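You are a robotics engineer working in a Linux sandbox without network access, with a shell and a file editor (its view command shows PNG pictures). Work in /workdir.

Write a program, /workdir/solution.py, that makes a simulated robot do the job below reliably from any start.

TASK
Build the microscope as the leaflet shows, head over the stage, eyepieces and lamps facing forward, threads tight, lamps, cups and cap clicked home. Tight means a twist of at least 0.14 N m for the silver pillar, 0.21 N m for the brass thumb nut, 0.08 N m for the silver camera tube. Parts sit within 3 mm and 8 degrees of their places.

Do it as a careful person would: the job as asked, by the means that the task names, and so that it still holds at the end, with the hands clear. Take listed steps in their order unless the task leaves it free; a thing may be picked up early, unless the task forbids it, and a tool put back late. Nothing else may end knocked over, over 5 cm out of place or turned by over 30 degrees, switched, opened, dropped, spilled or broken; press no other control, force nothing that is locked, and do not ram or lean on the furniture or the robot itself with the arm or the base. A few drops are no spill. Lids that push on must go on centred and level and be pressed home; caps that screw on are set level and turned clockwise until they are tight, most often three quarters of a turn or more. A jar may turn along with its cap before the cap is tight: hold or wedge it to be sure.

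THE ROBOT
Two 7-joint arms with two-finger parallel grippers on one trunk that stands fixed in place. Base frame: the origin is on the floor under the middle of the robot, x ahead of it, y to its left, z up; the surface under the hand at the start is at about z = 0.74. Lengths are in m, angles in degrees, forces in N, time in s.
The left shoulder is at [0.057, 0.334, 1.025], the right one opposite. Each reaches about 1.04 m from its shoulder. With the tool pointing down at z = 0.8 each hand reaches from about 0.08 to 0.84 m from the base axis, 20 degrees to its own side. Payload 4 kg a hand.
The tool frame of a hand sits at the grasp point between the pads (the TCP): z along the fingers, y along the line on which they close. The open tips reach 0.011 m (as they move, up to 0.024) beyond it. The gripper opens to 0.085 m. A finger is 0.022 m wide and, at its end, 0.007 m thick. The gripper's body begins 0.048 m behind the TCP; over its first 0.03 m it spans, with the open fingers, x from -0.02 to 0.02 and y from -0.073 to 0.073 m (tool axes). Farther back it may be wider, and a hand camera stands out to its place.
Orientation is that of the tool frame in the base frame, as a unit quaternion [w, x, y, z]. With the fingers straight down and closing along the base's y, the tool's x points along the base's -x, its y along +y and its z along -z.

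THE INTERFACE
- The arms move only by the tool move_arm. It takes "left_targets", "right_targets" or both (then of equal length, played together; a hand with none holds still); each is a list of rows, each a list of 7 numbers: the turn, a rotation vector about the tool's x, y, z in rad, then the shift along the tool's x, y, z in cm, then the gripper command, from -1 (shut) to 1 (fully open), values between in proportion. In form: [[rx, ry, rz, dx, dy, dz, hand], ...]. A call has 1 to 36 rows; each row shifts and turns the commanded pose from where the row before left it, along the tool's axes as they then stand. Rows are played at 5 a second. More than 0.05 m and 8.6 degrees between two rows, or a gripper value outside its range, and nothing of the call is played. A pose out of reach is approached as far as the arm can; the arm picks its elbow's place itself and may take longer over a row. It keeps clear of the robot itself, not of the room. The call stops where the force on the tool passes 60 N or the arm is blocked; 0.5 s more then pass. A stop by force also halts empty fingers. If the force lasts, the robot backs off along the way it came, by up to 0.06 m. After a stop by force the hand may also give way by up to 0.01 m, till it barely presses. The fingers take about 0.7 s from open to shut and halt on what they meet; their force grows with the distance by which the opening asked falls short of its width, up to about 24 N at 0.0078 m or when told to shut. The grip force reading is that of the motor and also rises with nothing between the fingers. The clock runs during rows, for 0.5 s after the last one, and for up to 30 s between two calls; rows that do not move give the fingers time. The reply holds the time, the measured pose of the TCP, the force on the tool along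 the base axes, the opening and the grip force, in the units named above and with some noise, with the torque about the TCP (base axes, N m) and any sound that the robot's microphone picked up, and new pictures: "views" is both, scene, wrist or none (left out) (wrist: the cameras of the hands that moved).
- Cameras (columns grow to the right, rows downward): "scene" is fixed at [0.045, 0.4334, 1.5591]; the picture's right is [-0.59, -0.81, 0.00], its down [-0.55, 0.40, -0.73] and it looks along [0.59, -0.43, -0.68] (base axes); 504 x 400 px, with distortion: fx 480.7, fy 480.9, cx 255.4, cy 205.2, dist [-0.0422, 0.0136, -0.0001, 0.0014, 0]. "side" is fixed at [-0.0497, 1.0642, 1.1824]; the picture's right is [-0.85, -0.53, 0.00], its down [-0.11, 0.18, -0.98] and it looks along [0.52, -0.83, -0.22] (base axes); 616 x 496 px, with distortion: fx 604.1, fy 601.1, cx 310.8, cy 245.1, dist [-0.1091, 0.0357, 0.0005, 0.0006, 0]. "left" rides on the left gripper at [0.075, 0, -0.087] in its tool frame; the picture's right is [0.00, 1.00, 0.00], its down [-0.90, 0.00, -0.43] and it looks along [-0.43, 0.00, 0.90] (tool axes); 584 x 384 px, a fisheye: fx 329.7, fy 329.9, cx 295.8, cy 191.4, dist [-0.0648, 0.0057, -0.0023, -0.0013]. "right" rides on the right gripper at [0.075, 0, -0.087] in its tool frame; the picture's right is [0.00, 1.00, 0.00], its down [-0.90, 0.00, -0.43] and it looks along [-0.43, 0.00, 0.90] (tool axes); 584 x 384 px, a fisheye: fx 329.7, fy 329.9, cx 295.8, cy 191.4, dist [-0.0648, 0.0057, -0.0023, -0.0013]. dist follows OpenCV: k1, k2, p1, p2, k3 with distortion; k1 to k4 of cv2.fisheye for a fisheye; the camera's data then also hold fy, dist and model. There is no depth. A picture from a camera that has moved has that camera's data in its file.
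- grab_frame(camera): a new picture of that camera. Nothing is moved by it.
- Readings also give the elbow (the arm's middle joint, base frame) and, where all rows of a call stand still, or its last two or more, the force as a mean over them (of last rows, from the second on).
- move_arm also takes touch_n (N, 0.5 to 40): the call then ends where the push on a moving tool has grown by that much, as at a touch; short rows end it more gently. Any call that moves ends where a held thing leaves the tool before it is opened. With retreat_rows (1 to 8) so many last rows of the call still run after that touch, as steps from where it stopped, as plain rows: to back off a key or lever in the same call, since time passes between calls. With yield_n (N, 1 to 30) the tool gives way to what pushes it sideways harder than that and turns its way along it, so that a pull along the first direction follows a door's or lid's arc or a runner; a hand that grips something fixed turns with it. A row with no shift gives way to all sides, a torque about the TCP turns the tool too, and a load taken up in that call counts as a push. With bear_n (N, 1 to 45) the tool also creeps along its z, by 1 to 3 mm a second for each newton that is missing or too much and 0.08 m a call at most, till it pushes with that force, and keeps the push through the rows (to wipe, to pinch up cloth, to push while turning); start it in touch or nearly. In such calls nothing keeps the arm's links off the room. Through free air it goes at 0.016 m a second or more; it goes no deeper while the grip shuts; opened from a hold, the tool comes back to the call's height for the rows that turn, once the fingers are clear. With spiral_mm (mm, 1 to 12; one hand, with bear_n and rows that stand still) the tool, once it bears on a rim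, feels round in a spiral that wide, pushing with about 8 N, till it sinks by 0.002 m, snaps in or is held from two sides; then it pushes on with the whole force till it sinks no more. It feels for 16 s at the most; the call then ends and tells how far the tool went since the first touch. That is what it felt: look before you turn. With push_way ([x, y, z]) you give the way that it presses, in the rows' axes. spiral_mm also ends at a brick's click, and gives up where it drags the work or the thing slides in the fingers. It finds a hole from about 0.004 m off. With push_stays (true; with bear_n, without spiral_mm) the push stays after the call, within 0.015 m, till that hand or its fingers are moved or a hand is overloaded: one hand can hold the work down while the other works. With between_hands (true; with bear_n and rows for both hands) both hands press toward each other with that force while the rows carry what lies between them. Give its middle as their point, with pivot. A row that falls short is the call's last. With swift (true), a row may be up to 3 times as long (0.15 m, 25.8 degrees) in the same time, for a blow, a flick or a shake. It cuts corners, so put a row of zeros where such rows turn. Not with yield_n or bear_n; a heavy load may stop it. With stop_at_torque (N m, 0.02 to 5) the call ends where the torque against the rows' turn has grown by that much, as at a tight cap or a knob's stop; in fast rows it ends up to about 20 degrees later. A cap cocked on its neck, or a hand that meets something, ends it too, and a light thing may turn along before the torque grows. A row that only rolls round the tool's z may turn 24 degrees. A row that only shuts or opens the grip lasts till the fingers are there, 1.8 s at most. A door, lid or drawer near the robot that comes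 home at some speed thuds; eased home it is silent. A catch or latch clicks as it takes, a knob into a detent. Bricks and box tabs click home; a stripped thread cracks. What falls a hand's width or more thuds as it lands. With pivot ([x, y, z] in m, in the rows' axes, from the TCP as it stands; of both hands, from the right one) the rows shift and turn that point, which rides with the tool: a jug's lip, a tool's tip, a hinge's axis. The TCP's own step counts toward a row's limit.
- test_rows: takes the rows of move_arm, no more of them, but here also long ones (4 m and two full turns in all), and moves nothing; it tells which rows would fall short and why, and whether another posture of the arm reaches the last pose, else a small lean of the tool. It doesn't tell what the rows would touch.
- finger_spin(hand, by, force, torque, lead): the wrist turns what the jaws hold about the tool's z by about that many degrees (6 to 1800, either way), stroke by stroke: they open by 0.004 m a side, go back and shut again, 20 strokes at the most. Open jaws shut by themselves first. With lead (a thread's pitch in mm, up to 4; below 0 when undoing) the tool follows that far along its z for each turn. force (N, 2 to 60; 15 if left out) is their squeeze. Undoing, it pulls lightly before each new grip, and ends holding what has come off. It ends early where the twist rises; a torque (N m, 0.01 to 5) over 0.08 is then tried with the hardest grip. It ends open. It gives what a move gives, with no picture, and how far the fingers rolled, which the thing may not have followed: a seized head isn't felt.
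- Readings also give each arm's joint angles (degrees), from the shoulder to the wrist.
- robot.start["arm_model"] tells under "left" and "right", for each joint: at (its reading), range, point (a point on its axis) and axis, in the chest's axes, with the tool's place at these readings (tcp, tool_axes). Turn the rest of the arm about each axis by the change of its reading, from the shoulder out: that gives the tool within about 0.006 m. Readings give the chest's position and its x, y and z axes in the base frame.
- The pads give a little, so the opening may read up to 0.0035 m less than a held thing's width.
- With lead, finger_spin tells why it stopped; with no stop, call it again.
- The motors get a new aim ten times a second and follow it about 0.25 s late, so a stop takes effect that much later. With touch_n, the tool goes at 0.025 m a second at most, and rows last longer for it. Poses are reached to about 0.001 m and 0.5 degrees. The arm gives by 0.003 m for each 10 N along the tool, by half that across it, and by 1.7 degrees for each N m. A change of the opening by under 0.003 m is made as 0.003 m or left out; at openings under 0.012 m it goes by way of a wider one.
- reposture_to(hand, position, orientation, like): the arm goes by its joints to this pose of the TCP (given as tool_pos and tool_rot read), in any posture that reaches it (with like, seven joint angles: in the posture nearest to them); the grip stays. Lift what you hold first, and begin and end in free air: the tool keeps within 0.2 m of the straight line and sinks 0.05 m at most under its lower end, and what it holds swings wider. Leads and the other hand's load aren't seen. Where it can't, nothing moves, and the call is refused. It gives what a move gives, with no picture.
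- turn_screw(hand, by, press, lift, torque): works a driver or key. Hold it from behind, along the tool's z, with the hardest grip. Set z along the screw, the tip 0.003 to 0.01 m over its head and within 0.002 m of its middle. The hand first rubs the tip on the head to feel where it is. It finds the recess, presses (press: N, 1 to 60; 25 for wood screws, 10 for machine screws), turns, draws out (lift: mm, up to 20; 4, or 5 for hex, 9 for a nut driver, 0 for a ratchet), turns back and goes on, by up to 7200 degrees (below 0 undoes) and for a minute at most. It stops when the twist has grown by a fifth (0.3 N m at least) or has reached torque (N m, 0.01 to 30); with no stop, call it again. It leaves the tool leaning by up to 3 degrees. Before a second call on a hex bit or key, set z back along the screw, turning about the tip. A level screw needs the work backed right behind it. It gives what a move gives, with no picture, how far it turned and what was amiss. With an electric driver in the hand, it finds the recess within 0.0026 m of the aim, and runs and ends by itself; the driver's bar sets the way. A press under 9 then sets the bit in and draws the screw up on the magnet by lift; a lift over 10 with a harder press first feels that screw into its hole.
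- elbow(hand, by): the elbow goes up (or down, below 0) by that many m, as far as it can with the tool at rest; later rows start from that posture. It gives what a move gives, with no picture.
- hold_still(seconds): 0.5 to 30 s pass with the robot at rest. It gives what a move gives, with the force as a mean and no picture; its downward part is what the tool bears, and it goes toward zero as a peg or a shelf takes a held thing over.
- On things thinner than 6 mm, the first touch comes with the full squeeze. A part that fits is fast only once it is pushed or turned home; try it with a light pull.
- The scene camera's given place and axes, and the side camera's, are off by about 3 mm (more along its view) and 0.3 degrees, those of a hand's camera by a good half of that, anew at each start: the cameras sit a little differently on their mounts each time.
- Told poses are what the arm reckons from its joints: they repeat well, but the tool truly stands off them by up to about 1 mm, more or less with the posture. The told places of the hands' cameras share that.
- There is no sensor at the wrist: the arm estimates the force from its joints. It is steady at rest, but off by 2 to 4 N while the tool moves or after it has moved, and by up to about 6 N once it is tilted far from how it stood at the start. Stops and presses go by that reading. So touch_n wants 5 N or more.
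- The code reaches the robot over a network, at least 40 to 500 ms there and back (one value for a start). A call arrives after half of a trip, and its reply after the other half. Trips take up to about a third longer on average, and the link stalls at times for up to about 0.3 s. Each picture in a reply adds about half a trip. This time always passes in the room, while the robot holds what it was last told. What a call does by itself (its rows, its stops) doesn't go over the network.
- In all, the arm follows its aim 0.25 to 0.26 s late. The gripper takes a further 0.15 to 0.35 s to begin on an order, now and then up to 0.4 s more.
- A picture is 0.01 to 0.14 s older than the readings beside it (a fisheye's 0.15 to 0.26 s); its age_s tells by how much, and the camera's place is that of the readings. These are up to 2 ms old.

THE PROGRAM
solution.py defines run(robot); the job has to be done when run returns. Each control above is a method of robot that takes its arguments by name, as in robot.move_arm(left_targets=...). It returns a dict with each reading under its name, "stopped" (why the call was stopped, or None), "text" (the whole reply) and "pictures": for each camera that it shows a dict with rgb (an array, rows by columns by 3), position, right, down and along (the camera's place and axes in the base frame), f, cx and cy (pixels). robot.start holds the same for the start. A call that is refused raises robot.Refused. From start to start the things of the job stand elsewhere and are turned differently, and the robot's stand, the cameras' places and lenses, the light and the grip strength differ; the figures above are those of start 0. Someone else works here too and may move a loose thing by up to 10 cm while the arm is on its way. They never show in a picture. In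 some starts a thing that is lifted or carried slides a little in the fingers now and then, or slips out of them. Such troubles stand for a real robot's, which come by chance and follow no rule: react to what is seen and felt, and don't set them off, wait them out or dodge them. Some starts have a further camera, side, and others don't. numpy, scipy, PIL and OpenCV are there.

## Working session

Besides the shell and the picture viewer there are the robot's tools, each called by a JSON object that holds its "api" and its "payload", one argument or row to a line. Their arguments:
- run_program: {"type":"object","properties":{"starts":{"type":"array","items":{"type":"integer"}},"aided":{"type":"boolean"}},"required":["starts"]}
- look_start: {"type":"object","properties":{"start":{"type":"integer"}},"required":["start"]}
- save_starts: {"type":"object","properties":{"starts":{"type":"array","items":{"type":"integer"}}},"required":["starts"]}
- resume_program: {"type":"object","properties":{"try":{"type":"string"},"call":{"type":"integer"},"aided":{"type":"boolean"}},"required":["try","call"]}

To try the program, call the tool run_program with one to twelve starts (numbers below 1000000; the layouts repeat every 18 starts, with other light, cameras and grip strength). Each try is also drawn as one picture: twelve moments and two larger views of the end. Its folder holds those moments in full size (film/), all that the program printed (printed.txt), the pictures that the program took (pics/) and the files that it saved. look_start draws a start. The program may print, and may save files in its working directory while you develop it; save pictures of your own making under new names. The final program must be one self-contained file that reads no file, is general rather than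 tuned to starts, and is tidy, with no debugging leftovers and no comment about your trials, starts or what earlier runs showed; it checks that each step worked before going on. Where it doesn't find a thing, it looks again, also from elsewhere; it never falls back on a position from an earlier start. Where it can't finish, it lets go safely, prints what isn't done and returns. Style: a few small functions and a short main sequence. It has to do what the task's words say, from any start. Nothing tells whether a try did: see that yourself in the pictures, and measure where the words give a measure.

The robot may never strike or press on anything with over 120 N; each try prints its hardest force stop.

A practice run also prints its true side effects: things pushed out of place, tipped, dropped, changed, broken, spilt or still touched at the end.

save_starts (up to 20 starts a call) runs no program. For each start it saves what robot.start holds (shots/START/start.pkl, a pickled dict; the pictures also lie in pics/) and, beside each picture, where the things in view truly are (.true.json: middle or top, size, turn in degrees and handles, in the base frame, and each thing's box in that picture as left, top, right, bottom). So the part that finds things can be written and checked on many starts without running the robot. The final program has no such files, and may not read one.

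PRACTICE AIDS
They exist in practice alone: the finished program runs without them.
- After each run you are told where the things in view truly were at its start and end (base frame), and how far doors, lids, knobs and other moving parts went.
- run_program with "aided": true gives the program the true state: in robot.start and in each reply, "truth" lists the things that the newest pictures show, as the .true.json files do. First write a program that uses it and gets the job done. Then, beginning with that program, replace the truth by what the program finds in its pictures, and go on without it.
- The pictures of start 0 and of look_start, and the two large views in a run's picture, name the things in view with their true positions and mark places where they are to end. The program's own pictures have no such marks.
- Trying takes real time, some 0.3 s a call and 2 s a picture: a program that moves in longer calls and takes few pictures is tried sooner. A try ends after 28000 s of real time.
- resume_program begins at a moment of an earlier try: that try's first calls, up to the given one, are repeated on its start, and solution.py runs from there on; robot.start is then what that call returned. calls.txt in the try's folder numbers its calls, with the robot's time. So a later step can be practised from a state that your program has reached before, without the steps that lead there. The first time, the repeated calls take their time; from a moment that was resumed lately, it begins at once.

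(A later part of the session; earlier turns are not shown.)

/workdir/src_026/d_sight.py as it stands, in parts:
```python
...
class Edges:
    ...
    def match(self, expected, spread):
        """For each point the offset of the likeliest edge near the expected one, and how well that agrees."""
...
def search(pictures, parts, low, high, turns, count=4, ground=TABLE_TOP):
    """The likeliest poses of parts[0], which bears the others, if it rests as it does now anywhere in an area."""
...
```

```bash
cd /workdir && cat > rs.py <<'EOF'
import sys,re
for st in sys.argv[2:]:
    print('==',st); out=''; on=False
    for l in open(f'runs/{int(sys.argv[1]):03d}_start{st}/log.txt'):
        l=re.sub(r'\(wall.*','',re.sub(r'\s+',' ',l.strip())).replace('[ ','['); t,_,r=l.partition(' '); w=r.split()
        if r.startswith('RESCUE '): on=True; kind=' '.join(w[1:]); out+=f'\n{t} {kind.upper()}:'
        if not on: continue
        if r.startswith('TRUTH') and kind in r and ('loose' in r or 'held' in r or ' in ' in r):
            v=[int(x) for x in re.findall(r'-?\d+',r.split(']',1)[1])]
            if max(map(abs,v))>3: out+=f' T{r[6:r.index("]")]}{"h" if "held" in r else ""}({",".join(map(str,v))})'
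        if r.startswith('find_again'): out+=' find'
        m=re.match(kind+r' \[.*tilt (\d+) \[([\d.]+)',r)
        if m: out+=f' {m[1]}°/{m[2][1:]}'
        if r.startswith('plan '): out+=' '+w[-0+ (3 if w[1]=='focus' else 2)][0]+re.search(r'tilt (\d+)',r)[1]
        if r.startswith('TROUBLE'): out+=' !'+' '.join(w[1:]).replace('the ','').replace(kind,'')[:26]+'!'
        if r.startswith(('RESCUED','LOST','DROP')): out+=' '+w[0]
    print(re.sub(r'( [^ !]* ?![^!]*!)\1+',r'\1..',out))
EOF
python3 rs.py 27 109 111 116
```

```text
== 109

260 TUBE: l15 DROP !a part slipped out of left! find 180°/.55 0°/.5 1°/.51 l15 RESCUED
451 CAP: r0 DROP !a part slipped out of righ! find 0°/.64 180°/.53 178°/.56 r135 !fingers did not close on  ! find 180°/.78 180°/.64 179°/.66 r135 r105 r90 r105 !still lying! r105 r105 r90 r90 !still lying! r105 r105 r90 r90 !still lying! r90 r90 r90 r90 !still lying! LOST
1337 LAMP: r45 DROP !a part slipped out of righ! find T140(16,6,-40,97,179) T141(16,6,-40,97,179) T142(16,6,-40,97,179) 80°/.36 T143(3,5,14,17,75) 80°/.34 81°/.35 r105 find 80°/.4 T150(2,-2,14,17,85) T151(-4,-5,0,8,1) 80°/.35 90°/.46 r120 T153(2,-2,5,7,95) r120 T155(-10,1,5,7,96) T157(2,0,0,0,-7) T158h(12,-4,3,7,59) T158(-3,0,0,6,-7) T159(6,-13,-1,15,130) find T160(6,-9,-1,15,128) 90°/.59 T163(-1,-1,0,2,145) 90°/.62 91°/.63 r120 T169h(0,-2,-1,0,91) T170(1,-3,0,2,144) r75 T173h(1,-1,0,2,158) T174h(1,-1,1,1,152) T175(-1,1,0,2,145) r75 T178h(0,0,0,2,135) T179h(0,-1,0,1,126) T180(0,-1,0,2,144) !no hand can bring  to its ! r75 T184h(0,-2,0,2,158) T185(0,-2,0,2,145) r75 T189h(1,-1,0,2,160) T190(-1,-1,0,2,146) r75 T193h(1,0,0,2,144) T194h(1,-1,0,2,151) T195(0,0,0,2,144) r75 T198h(0,-1,-1,1,122) T200(-1,-1,0,2,144) !no hand can bring  to its ! r75 T203h(0,-1,0,2,137) T204h(0,-1,1,1,128) T205(0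,-2,0,2,144) r75 T208h(1,-2,0,1,127) T210(0,-2,0,2,145) r75 T213h(0,-1,1,2,142) T214h(1,-2,1,1,152) T215(0,-2,0,2,144) r75 T218h(0,-1,0,1,127) T219h(0,0,0,1,119) T220(0,-1,0,2,145) !no hand can bring  to its ! r75 T223h(0,-1,0,1,139) T224h(0,-1,-1,2,157) T225(0,-1,0,2,144) r75 T228h(0,0,0,2,156) T229h(1,0,0,1,133) T230(0,-1,0,2,145) r75 T233h(0,-1,0,1,137) T235(0,-1,0,2,145) r75 T238h(0,-1,0,1,128) T240(-1,-1,0,2,144) !no hand can bring  to its ! r75 T243h(0,-1,0,2,139) T244h(0,-1,0,2,145) r75 T248h(0,-1,-1,2,150) T249h(1,-1,0,2,165) T250(0,0,0,2,145) r75 T253h(1,-1,0,2,140) T254h(0,-1,0,2,153) T255(0,-1,0,2,145) r75 T259h(1,-2,-1,1,141) !no hand can bring  to its ! LOST
2941 CUP:
== 111

127 TUBE: l15 DROP !a part slipped out of left! find 90°/.31 180°/.13 179°/.15 180°/.25 90°/.2 86°/.28 !no hand can take  where it!.. LOST
327 CUP: r30 !fingers did not close on  ! find 0°/.5 180°/.34 177°/.3 r120 DROP !a part slipped out of righ! find 180°/.43 180°/.32 178°/.3 r120 r120 !fingers did not close on  ! find 0°/.51 !left arm finds no free way! find 0°/.47 0°/.44 1°/.44 l0 RESCUED
736 FOCUS ARM: l0 DROP !a part slipped out of left! find T80(-129,1,0,0,175) 0°/.68 0°/.59 0°/.59 l0 RESCUED
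846 PILLAR: l15 DROP !a part slipped out of left! find T94(-68,35,-73,94,0) 90°/.2 T97(44,-44,3,4,0) 90°/.14 86°/.15 T100(-68,35,-73,94,0) 90°/.41 T112(-21,217,-19,4,0) 90°/.41 90°/.41 l60 !fingers did not close on  ! find 90°/.66 T120(-104,482,3,4,0) 90°/.51 90°/.53 !no hand can take  where it!.. LOST
1176 CAMERA: r15 DROP !a part slipped out of righ! find T126(-50,14,-4,90,0) 90°/.54 90°/.44 91°/.44 r105 T136(-9,9,0,29,0) r60 T137(-10,3,0,29,0) find T138(-5,2,0,29,0) 90°/.55 90°/.47 91°/.49 r105 T148(-14,0,0,29,0) r60 T149(-6,1,0,29,0) find 90°/.55 90°/.47 91°/.49 r105 T160(-11,9,0,29,0) r60 T161(-10,3,0,29,0) find 90°/.56 90°/.49 92°/.5 r105 T172(-14,2,0,29,0) !still lying! r60 T173(-6,2,0,29,0) find 90°/.55 90°/.49 92°/.51 r105 r60 RESCUED
1779 NUT: r15 DROP !a part slipped out of righ! find T193(-11,8,0,0,0) 180°/.84 T195(0,1,0,-180,0) 0°/.74 7°/.75 r0 RESCUED
1884 LAMP: l45 T205h(1,0,0,1,-8) DROP !a part slipped out of left! find T206(-12,-59,-23,92,-26) 90°/.67 T209(0,0,0,2,145) 90°/.59 92°/.6 !no hand can take  where it!.. LOST
2084 HEAD:
== 116

120 RING: r0 DROP !a part slipped out of righ! find T19(-12,19,13,15,0) 0°/.43 T22(0,0,5,15,0) 0°/.5 3°/.5 !no hand can take  where it!.. LOST
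236 CLIP: r15 T27h(1,-6,0,1,15) DROP !a part slipped out of righ! find T28(-33,-7,19,39,-161) 23°/.55 T31(6,2,6,16,-2) 84°/.41 83°/.42 !no hand can take  where it!.. LOST
383 TUBE: l15 DROP !a part slipped out of left! find 180°/.57 180°/.52 176°/.58 r135 l75 !left arm finds no free way! r135 !left arm finds no free way!.. LOST
638 CUP: r0 !left arm finds no free way!.. LOST
709 CAMERA: r0 !left arm finds no free way!.. r0 DROP !a part slipped out of righ! find 0°/.61 0°/.54 0°/.54 r0 RESCUED
875 EYEPIECE: r15 DROP !a part slipped out of righ! find T70(-165,-119,-10,90,0) 89°/.66 89°/.63 94°/.68 !no hand can take  where it!.. LOST
1005 PILLAR: l30 DROP !a part slipped out of left! find T78(1,175,-77,90,0) 90°/.26 T81(-68,34,-1,0,0) 90°/.19 88°/.24 T84(1,175,-77,90,0) 90°/.22 T96(99,-221,-1,0,0) 90°/.16 90°/.19 ! is nowhere to be seen! find T99(1,175,-77,90,0) 90°/.28 T102(83,362,-23,0,0) 90°/.21 88°/.24 r60 T106(88,363,-23,0,0) !fingers did not close on  ! find 90°/.47 90°/.18 92°/.27 r60 T113(86,360,-17,-2,0) !fingers did not close on  ! find 92°/.47 92°/.25 88°/.31 r60 !fingers did not close on  ! find 92°/.47 92°/.28 90°/.28 r60 !fingers did not close on  ! LOST
1565 FOCUS ARM: l15 DROP !a part slipped out of left! find T134(5,-2,0,0,0) 0°/.65 0°/.52 0°/.53 l15 RESCUED
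1696 LAMP: r45 DROP !a part slipped out of righ! find T148(55,-37,-31,92,-134) 90°/.65 T151(-1,0,0,2,-144) 90°/.6 90°/.64 !no hand can take  where it!.. LOST
1872 HEAD: l0 DROP !a part slipped out of left! find T156(6,-1,0,0,-19) 0°/.48 0°/.45 1°/.46 l0 RESCUED
1986 PLATE:
```

```bash
cd /workdir && cat build.sh && wc -l src/*.py && cat src/a_geom.py src/b_parts.py
```

```text
#!/bin/bash
# build.sh [final]
cd /workdir
if [ "$1" = final ]; then cat src/[a-z]_*.py | grep -v '# DBG' > solution.py; else cat src/0_dbg.py src/[a-z]_*.py > solution.py; fi
python3 -c "import ast;ast.parse(open('/workdir/solution.py').read())" && wc -l solution.py
   70 src/0_dbg.py
  253 src/a_geom.py
  106 src/b_parts.py
  165 src/c_arm.py
  231 src/d_sight.py
  281 src/e_plan.py
  182 src/f_find.py
  528 src/g_job.py
 1816 total
"""Builds the microscope of the leaflet with two arms and their hand cameras.

Every part is a small model made of cylinders and boxes. The same models serve to find the parts in
the pictures, to choose grips and ways that touch nothing, and to check each step afterwards.
"""
import collections
import contextlib
import copy
import functools
import itertools
from dataclasses import dataclass, field

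import cv2
import numpy as np
from scipy.spatial import ConvexHull
from scipy.spatial.transform import Rotation

MM = 0.001
UP = np.array([0.0, 0.0, 1.0])
TABLE = 0.74


class Trouble(Exception):
    """An action did not work out as it should."""


# ---------------------------------------------------------------- poses (4 x 4 matrices)

def pose(x=0.0, y=0.0, z=0.0, yaw=0.0, pitch=0.0, roll=0.0):
    T = np.eye(4)
    T[:3, :3] = Rotation.from_euler("ZYX", [yaw, pitch, roll], degrees=True).as_matrix()
    T[:3, 3] = x, y, z
    return T


def at(x=0.0, y=0.0, z=0.0, yaw=0.0, pitch=0.0, roll=0.0):
    """A pose given in mm."""
    return pose(x * MM, y * MM, z * MM, yaw, pitch, roll)


def nudge(v):
    """The pose for a shift v[:3] and a rotation vector v[3:]."""
    T = np.eye(4)
    T[:3, :3] = Rotation.from_rotvec(v[3:]).as_matrix()
    T[:3, 3] = v[:3]
    return T


def turn_of(T):
    return Rotation.from_matrix(T[..., :3, :3]).as_rotvec()


def inv(T):
    return np.linalg.inv(T)


def apply(T, points):
    return np.asarray(points) @ T[:3, :3].T + T[:3, 3]


def shifted(T, by):
    T = T.copy()
    T[..., :3, 3] += by
    return T


def norm(v):
    return np.linalg.norm(v, axis=-1)


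def dot(u, v):
    return (u * v).sum(-1)


def unit(v):
    return v / (norm(v)[..., None] + 1e-12)


def wrap(degrees):
    return (degrees + 180.0) % 360.0 - 180.0


def yaw_of(T):
    return float(np.degrees(np.arctan2(T[1, 0], T[0, 0])))


def angle(u, v, about=None):
    """The angle from u to v in degrees, with a sign if an axis is given."""
    across = np.cross(u, v)
    return np.degrees(np.arctan2(norm(across) if about is None else dot(across, about), dot(u, v)))


def gap(A, B):
    return norm(A[..., :3, 3] - B[..., :3, 3])


# ---------------------------------------------------------------- solids

class Round:
    """A cylinder or cone about z from z0 to z1, perhaps with a bore; sizes in mm."""

    def __init__(self, colour, z0, z1, r0, r1=None, bore=0.0, place=np.eye(4)):
        self.colour, self.place = colour, place
        self.z0, self.z1, self.bore = z0 * MM, z1 * MM, bore * MM
        self.r0, self.r1 = r0 * MM, (r0 if r1 is None else r1) * MM
        self.slope = (self.r1 - self.r0) / (self.z1 - self.z0)
        r = max(self.r0, self.r1)
        self.low, self.high = np.array([-r, -r, self.z0]), np.array([r, r, self.z1])

    def hit(self, eye, rays):
        """How far each ray goes until it meets the solid, and the normal there (shortened in the dim bore)."""
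        depths = []
        for r, k in ((self.r0, self.slope), (self.bore or np.nan, 0.0)):
            s, ds = r + k * (eye[2] - self.z0), k * rays[:, 2]
            a = rays[:, 0] ** 2 + rays[:, 1] ** 2 - ds ** 2
            b = rays[:, :2] @ eye[:2] - s * ds
            root = np.sqrt(b * b - a * (eye[:2] @ eye[:2] - s * s))
            for t in ((-b - root) / a, (-b + root) / a):
                z = eye[2] + t * rays[:, 2]
                depths.append(np.where((z >= self.z0) & (z <= self.z1) & (t > 0), t, np.inf))
        for z, r in ((self.z0, self.r0), (self.z1, self.r1)):
            t = (z - eye[2]) / rays[:, 2]
            out = np.hypot(eye[0] + t * rays[:, 0], eye[1] + t * rays[:, 1])
            depths.append(np.where((out <= r) & (out >= self.bore) & (t > 0), t, np.inf))
        depth, face = np.min(depths, 0), np.argmin(depths, 0)
        outward = unit((eye + depth[:, None] * rays) * [1, 1, 0])
        normal = outward * np.array([1, 1, -1, -1, 0, 0])[face, None]
        normal[:, 2] = np.array([-self.slope, -self.slope, 0, 0, -1, 1])[face]
        return depth, unit(normal) * np.array([1, 1, 0.5, 0.5, 1, 1])[face, None]

    def edges(self, eye, step):
        """Points on the rims and on the outline as seen from the eye, with their tangents."""
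        found = []
        for z, r in ((self.z0, self.r0), (self.z1, self.r1), (self.z0, self.bore), (self.z1, self.bore)):
            if r > 0:
                a = np.linspace(0, 2 * np.pi, max(12, int(2 * np.pi * r / step)), endpoint=False)
                found.append(np.c_[r * np.cos(a), r * np.sin(a), 0 * a + z, -np.sin(a), np.cos(a), 0 * a])
        c = (self.r0 + self.slope * (eye[2] - self.z0)) / (np.hypot(eye[0], eye[1]) + 1e-9)
        if abs(c) < 1:
            for a in np.arctan2(eye[1], eye[0]) + np.array([-1, 1]) * np.arccos(c):
                ends = np.outer([self.r0, self.r1], [np.cos(a), np.sin(a), 0]) + np.outer([self.z0, self.z1], UP)
                found.append(line(*ends, step))
        return np.vstack(found)

    def distance(self, p):
        """How far points are from the solid, a narrow bore counted as filled."""
        r = np.hypot(p[..., 0], p[..., 1])
        out = np.maximum(r - self.high[0], self.bore - r if self.bore > 0.02 else -1.0)
        return outside(np.stack([out, np.maximum(self.z0 - p[..., 2], p[..., 2] - self.z1)], -1))


class Box:
    """A box between the given bounds, in mm."""

    def __init__(self, colour, xs, ys, zs, place=np.eye(4)):
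        self.colour, self.place = colour, place
        self.low, self.high = np.sort(np.array([xs, ys, zs], float)).T * MM

    def hit(self, eye, rays):
        a, b = (self.low - eye) / rays, (self.high - eye) / rays
        enter, leave = np.minimum(a, b), np.maximum(a, b).min(1)
        t = enter.max(1)
        return np.where((t < leave) & (t > 0), t, np.inf), -np.sign(rays) * np.eye(3)[enter.argmax(1)]

    def edges(self, eye, step):
        found = []
        for corner in np.array(list(np.ndindex(2, 2, 2))):
            start = np.where(corner, self.high, self.low)
            found += [line(start, np.where(np.arange(3) == axis, self.high, start), step)
                      for axis in np.flatnonzero(corner == 0)]
        return np.vstack(found)

    def distance(self, p):
        return outside(np.maximum(self.low - p, p - self.high))


def outside(excess):
    return norm(np.maximum(excess, 0)) + np.minimum(excess.max(-1), 0)


def line(a, b, step):
    n = max(1, int(norm(b - a) / step))
    return np.c_[a + np.outer((np.arange(n) + 0.5) / n, b - a), np.tile(unit(b - a), (n, 1))]


def placed(solids, T):
    """A scene: solids, each with its pose in the robot's base frame."""
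    return [(solid, T @ solid.place) for solid in solids]


def ball(solid, T):
    return apply(T, (solid.low + solid.high) / 2), norm(solid.high - solid.low) / 2


def cast(scene, eye, rays):
    """For each ray the depth, the index of the solid that it meets (-1 for none) and the normal there."""
    depth, which, normal = np.full(len(rays), np.inf), np.full(len(rays), -1), np.zeros((len(rays), 3))
    with np.errstate(all="ignore"):
        for k, (solid, T) in enumerate(scene):
            centre, radius = ball(solid, T)
            offset = centre - eye
            near = np.flatnonzero(offset @ offset - np.maximum(rays @ offset, 0) ** 2 < radius ** 2)
            if len(near):
                t, n = solid.hit((eye - T[:3, 3]) @ T[:3, :3], rays[near] @ T[:3, :3])
                nearer = t < depth[near]
                near = near[nearer]
                depth[near], which[near], normal[near] = t[nearer], k, n[nearer] @ T[:3, :3].T
    return depth, which, normal


def clearance(scene, points, radii=0.0, enough=0.03):
    """For each set of points (sets x points x 3) its distance from the scene, up to `enough`."""
    radii = np.broadcast_to(radii, points.shape[1])
    least = np.full(len(points), enough)
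    middle = points.mean(1)
    spread = (norm(points - middle[:, None]) + radii).max(1)
    low, high = middle.min(0) - spread.max() - enough, middle.max(0) + spread.max() + enough
    for solid, T in scene:
        centre, radius = ball(solid, T)
        if outside(np.maximum(low - centre, centre - high)) > radius:
            continue
        back = inv(T)
        near = np.flatnonzero(solid.distance(apply(back, middle)) - spread < least)
        if len(near):
            least[near] = np.minimum(least[near], (solid.distance(apply(back, points[near])) - radii).min(1))
    return least


def skin(solids, step=0.008):
    """Points all over the surfaces of solids."""
    found = []
    for solid in solids:
        axes = [np.linspace(a, b, int((b - a) / step) + 2) for a, b in zip(solid.low, solid.high)]
        grid = np.stack(np.meshgrid(*axes), -1).reshape(-1, 3)
        points = np.vstack([solid.edges(UP, step)[:, :3], grid[abs(solid.distance(grid) + step / 3) < step / 2]])
        found.append(apply(solid.place, points))
    points = np.vstack(found)
    return points[np.unique(np.round(points / (0.6 * step)), axis=0, return_index=True)[1]]


def patches(points):
    """Sorts points into sets of 24 near neighbours."""
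    if len(points) <= 24:
        return np.resize(points, (1, 24, 3))
    points = points[np.argsort(points[:, np.ptp(points, axis=0).argmax()])]
    half = 24 * ((len(points) + 23) // 48)
    return np.vstack([patches(points[:half]), patches(points[half:])])


def room_left(scene, poses, sets):
    """How far each set of points stays from the scene when it rides with each of the poses."""
    points = sets.reshape(-1, 3) @ poses[:, :3, :3].swapaxes(1, 2) + poses[:, None, :3, 3]
    return clearance(scene, points.reshape(-1, *sets.shape[1:])).reshape(len(poses), -1)


# ---------------------------------------------------------------- the things (mm; x is forward, z up)

# Colours as they compare with the table top; the last figure tells how much a surface shines.
GREY, WHITE, PAPER = (1.0, 1.0, 1.0, 0), (1.58, 1.52, 1.43, 0), (2.2, 2.1, 1.95, 0)
BLACK, RUBBER, LENS = (0.41, 0.4, 0.4, 0), (0.66, 0.65, 0.67, 0), (0.23, 0.31, 0.41, 0)
WOOD, RED = (1.08, 0.8, 0.53, 0), (1.44, 0.53, 0.42, 0)
BLUE, GREEN = (0.43, 0.7, 1.15, 0), (0.56, 0.98, 0.73, 0)
STEEL, BRASS = (1.0, 0.97, 0.93, 1), (1.0, 0.75, 0.23, 1)
UNKNOWN = (np.nan,) * 4

BOTH = (-1, 1)
LAMP_HEAD = at(12.7, 0, 84.6, pitch=-54.3)
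OVER_THE_STAGE = at(40, 0, 101)  # the head, as seen from the base
EYE_TUBES = [at(35, 32 * side, 147, pitch=35) for side in BOTH]

SHAPES = {
    "base": [Box(WHITE, (-115, 115), (-90, 90), (6, 22)), Round(WHITE, 22, 30, 21, place=at(-75)),
             Round(STEEL, 30, 43, 4.5, place=at(-75)), Round(BLACK, 22, 24, 34, bore=29.6, place=at(40)),
             *[Round(BLACK, 22, 22.2, 6, place=at(0, 66 * side)) for side in BOTH],
             *[Round(BLACK, 22, 22.2, 5.25, place=at(-8, 20 * side)) for side in BOTH]],
    "tray": [Box(WOOD, (-115, 35), (-115, 115), (0, 8)), Box(WOOD, (-108, -82), (-110, 110), (8, 24))],
    "foot": [Round(WOOD, 0, 8, 32), Round(WOOD, 8, 16, 4)],
    "leaflet": [Box(PAPER, (0, 3), (-210, 210), (0, 90), place=at(pitch=30)),
                Box(UNKNOWN, (0, 3), (-210, 210), (90, 297), place=at(pitch=30)),
                Box(UNKNOWN, (45, 148), (-208, 208), (0, 75))],
    "plate": [Round(BLACK, 0, 6, 29)],
    "clip": [Round(STEEL, -13, 0, 2.5), Round(STEEL, 0, 15.3, 4.8), Round(STEEL, 15.3, 22, 6.4),
             Box(STEEL, (4, 46), (-4, 4), (5.6, 6.6))],
    "pillar": [Round(STEEL, 0, 148, 12.5), Round(STEEL, 148, 178, 4)],
    "lamp": [Round(STEEL, -10, 0, 3), Round(BLACK, 0, 26, 11), Round(BLACK, 26, 32.5, 11, 3.3),
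             Round(STEEL, 32.5, 75, 3), Round(BLACK, -16.5, 0, 8.8, place=LAMP_HEAD),
             Round(BLACK, 0, 5.7, 8.8, 5, place=LAMP_HEAD)],
    "sleeve": [Round(BLUE, 0, 95, 17, bore=12.9), Round(BLACK, 1, 2, 12.4)],
    "ring": [Round(RED, 0, 4, 20, bore=12.9)],
    "focus arm": [Round(WHITE, 0, 50, 22, bore=12.8), Box(WHITE, (15, 72), (-18.5, 18.5), (1, 48)),
                  Box(WHITE, (72, 83), (-12, 12), (2, 20)), Round(WHITE, 0, 22, 34.5, bore=26, place=at(115)),
                  *[Round(BLACK, 18.5, 35, 15, place=at(52, 0, 25, roll=90 * side)) for side in BOTH]],
    "washer": [Round(STEEL, 0, 3, 17, bore=4.3)],
    "nut": [Round(BRASS, 0, 3, 9), Round(BRASS, 3, 14, 15.8, bore=4)],
    "cap": [Round(BLACK, 0, 13, 7.9), Round(BLACK, 13, 16, 7.9, 5)],
    "head": [Round(BLACK, 0, 50, 24), Round(WHITE, 50, 90, 31), Box(WHITE, (-28, 28), (-48, 48), (90, 118)),
             Round(STEEL, 118, 126, 11, place=at(-11)),
             *[Round(BLACK, -44, 0, 15, bore=11.8, place=mouth) for mouth in EYE_TUBES]],
    "tube": [Round(STEEL, 0, 48, 14.5, bore=11.8), Round(BLACK, 1, 2, 11.8)],
    "camera": [Round(STEEL, 0, 19, 11.3), Round(GREEN, 19, 23, 14, 21.8), Round(GREEN, 23, 52, 21.8),
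               Round(BLACK, 52, 52.2, 17)],
    "eyepiece": [Round(STEEL, 0, 20, 11.5), Round(BLACK, 20, 35, 14.3), Round(WHITE, 35, 37, 14.4),
                 Round(BLACK, 37, 44, 14.3), Round(BLACK, 44, 50, 13), Round(LENS, 50, 50.2, 9)],
    "cup": [Round(RUBBER, 0, 9.5, 16.3, bore=13.3), Round(RUBBER, 9.5, 15.7, 17.5, 18.7, bore=14)],
}
ON_TRAY = [("plate", at(0, -75, 16)), ("ring", at(0, 0, 16)), ("washer", at(0, 70, 16)),
           ("clip", at(-95, -90, 24)), ("clip", at(-95, -40, 24)),
           ("lamp", at(-95, 20, 24)), ("lamp", at(-95, 80, 24))]


def finger_reach(width):
    """How far the finger tips stand beyond the TCP at an opening."""
    return 0.0245 - 0.0575 + np.sqrt(0.0575 ** 2 - (width / 2 - 0.0057) ** 2)


def hand_shape(width):
    """The gripper at an opening, in the tool frame."""
    inner, tip = width / 2 / MM, finger_reach(width) / MM
    solids = [Box(UNKNOWN, (-19, 19), (-16, 16), (-70, -48)), Box(UNKNOWN, (-32, 32), (-40, 40), (-140, -72)),
              Box(UNKNOWN, (62, 100), (-24, 24), (-130, -89)), Box(UNKNOWN, (-62, -30), (-22, 22), (-150, -88)),
              Box(UNKNOWN, (30, 84), (-46, 46), (-190, -140)), Round(UNKNOWN, -200, -140, 47)]
    for s in BOTH:
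        lean = np.degrees(np.arcsin((inner - 5.7) / 57.5))
        solids += [Box(UNKNOWN, (-11, 11), (s * inner, s * (inner + 7.5)), (tip - 38, tip)),
                   Box(UNKNOWN, (-8, 8), (s * (inner + 7), s * (inner + 15)), (tip - 38, tip - 12)),
                   Box(UNKNOWN, (-14, 14), (s * (inner + 1), s * (inner + 32)), (tip - 58, tip - 39)),
                   Box(UNKNOWN, (-15, 15), (-6, 6), (0, 58), place=at(0, s * 13.2, -77.8, roll=-s * lean)),
                   Box(UNKNOWN, (-12, 12), (s * (inner + 14), s * (inner / 5 + 64)), (-92, tip - 56))]
    return solids


class Part:
    """A thing whose pose is kept relative to what bears it: another part, a hand, or the table (None)."""

    def __init__(self, kind, T, parent=None):
        self.kind, self.built_in, self.in_doubt = kind, False, False
        self.likely = []  # poses in which it may have come to rest if it slipped from the hand
        self.bad_spots = []  # where it could not be set down
        self.bias, self.plainness = np.eye(4), 0.0  # how the hand's camera saw it when it was gripped
        self.put(T, parent)

    @property
    def T(self):
        return self.place if self.parent is None else self.parent.T @ self.place

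    def put(self, T, parent):
        self.parent, self.place = parent, T if parent is None else inv(parent.T) @ T

    def rides_on(self, other):
        return self is other or self.parent is other or isinstance(self.parent, Part) and self.parent.rides_on(other)

    def root(self):
        return self.parent.root() if isinstance(self.parent, Part) else self

    def tilt(self):
        return angle(self.T[:3, 2], UP)

    def scene(self):
        return placed(SHAPES[self.kind], self.T)
```

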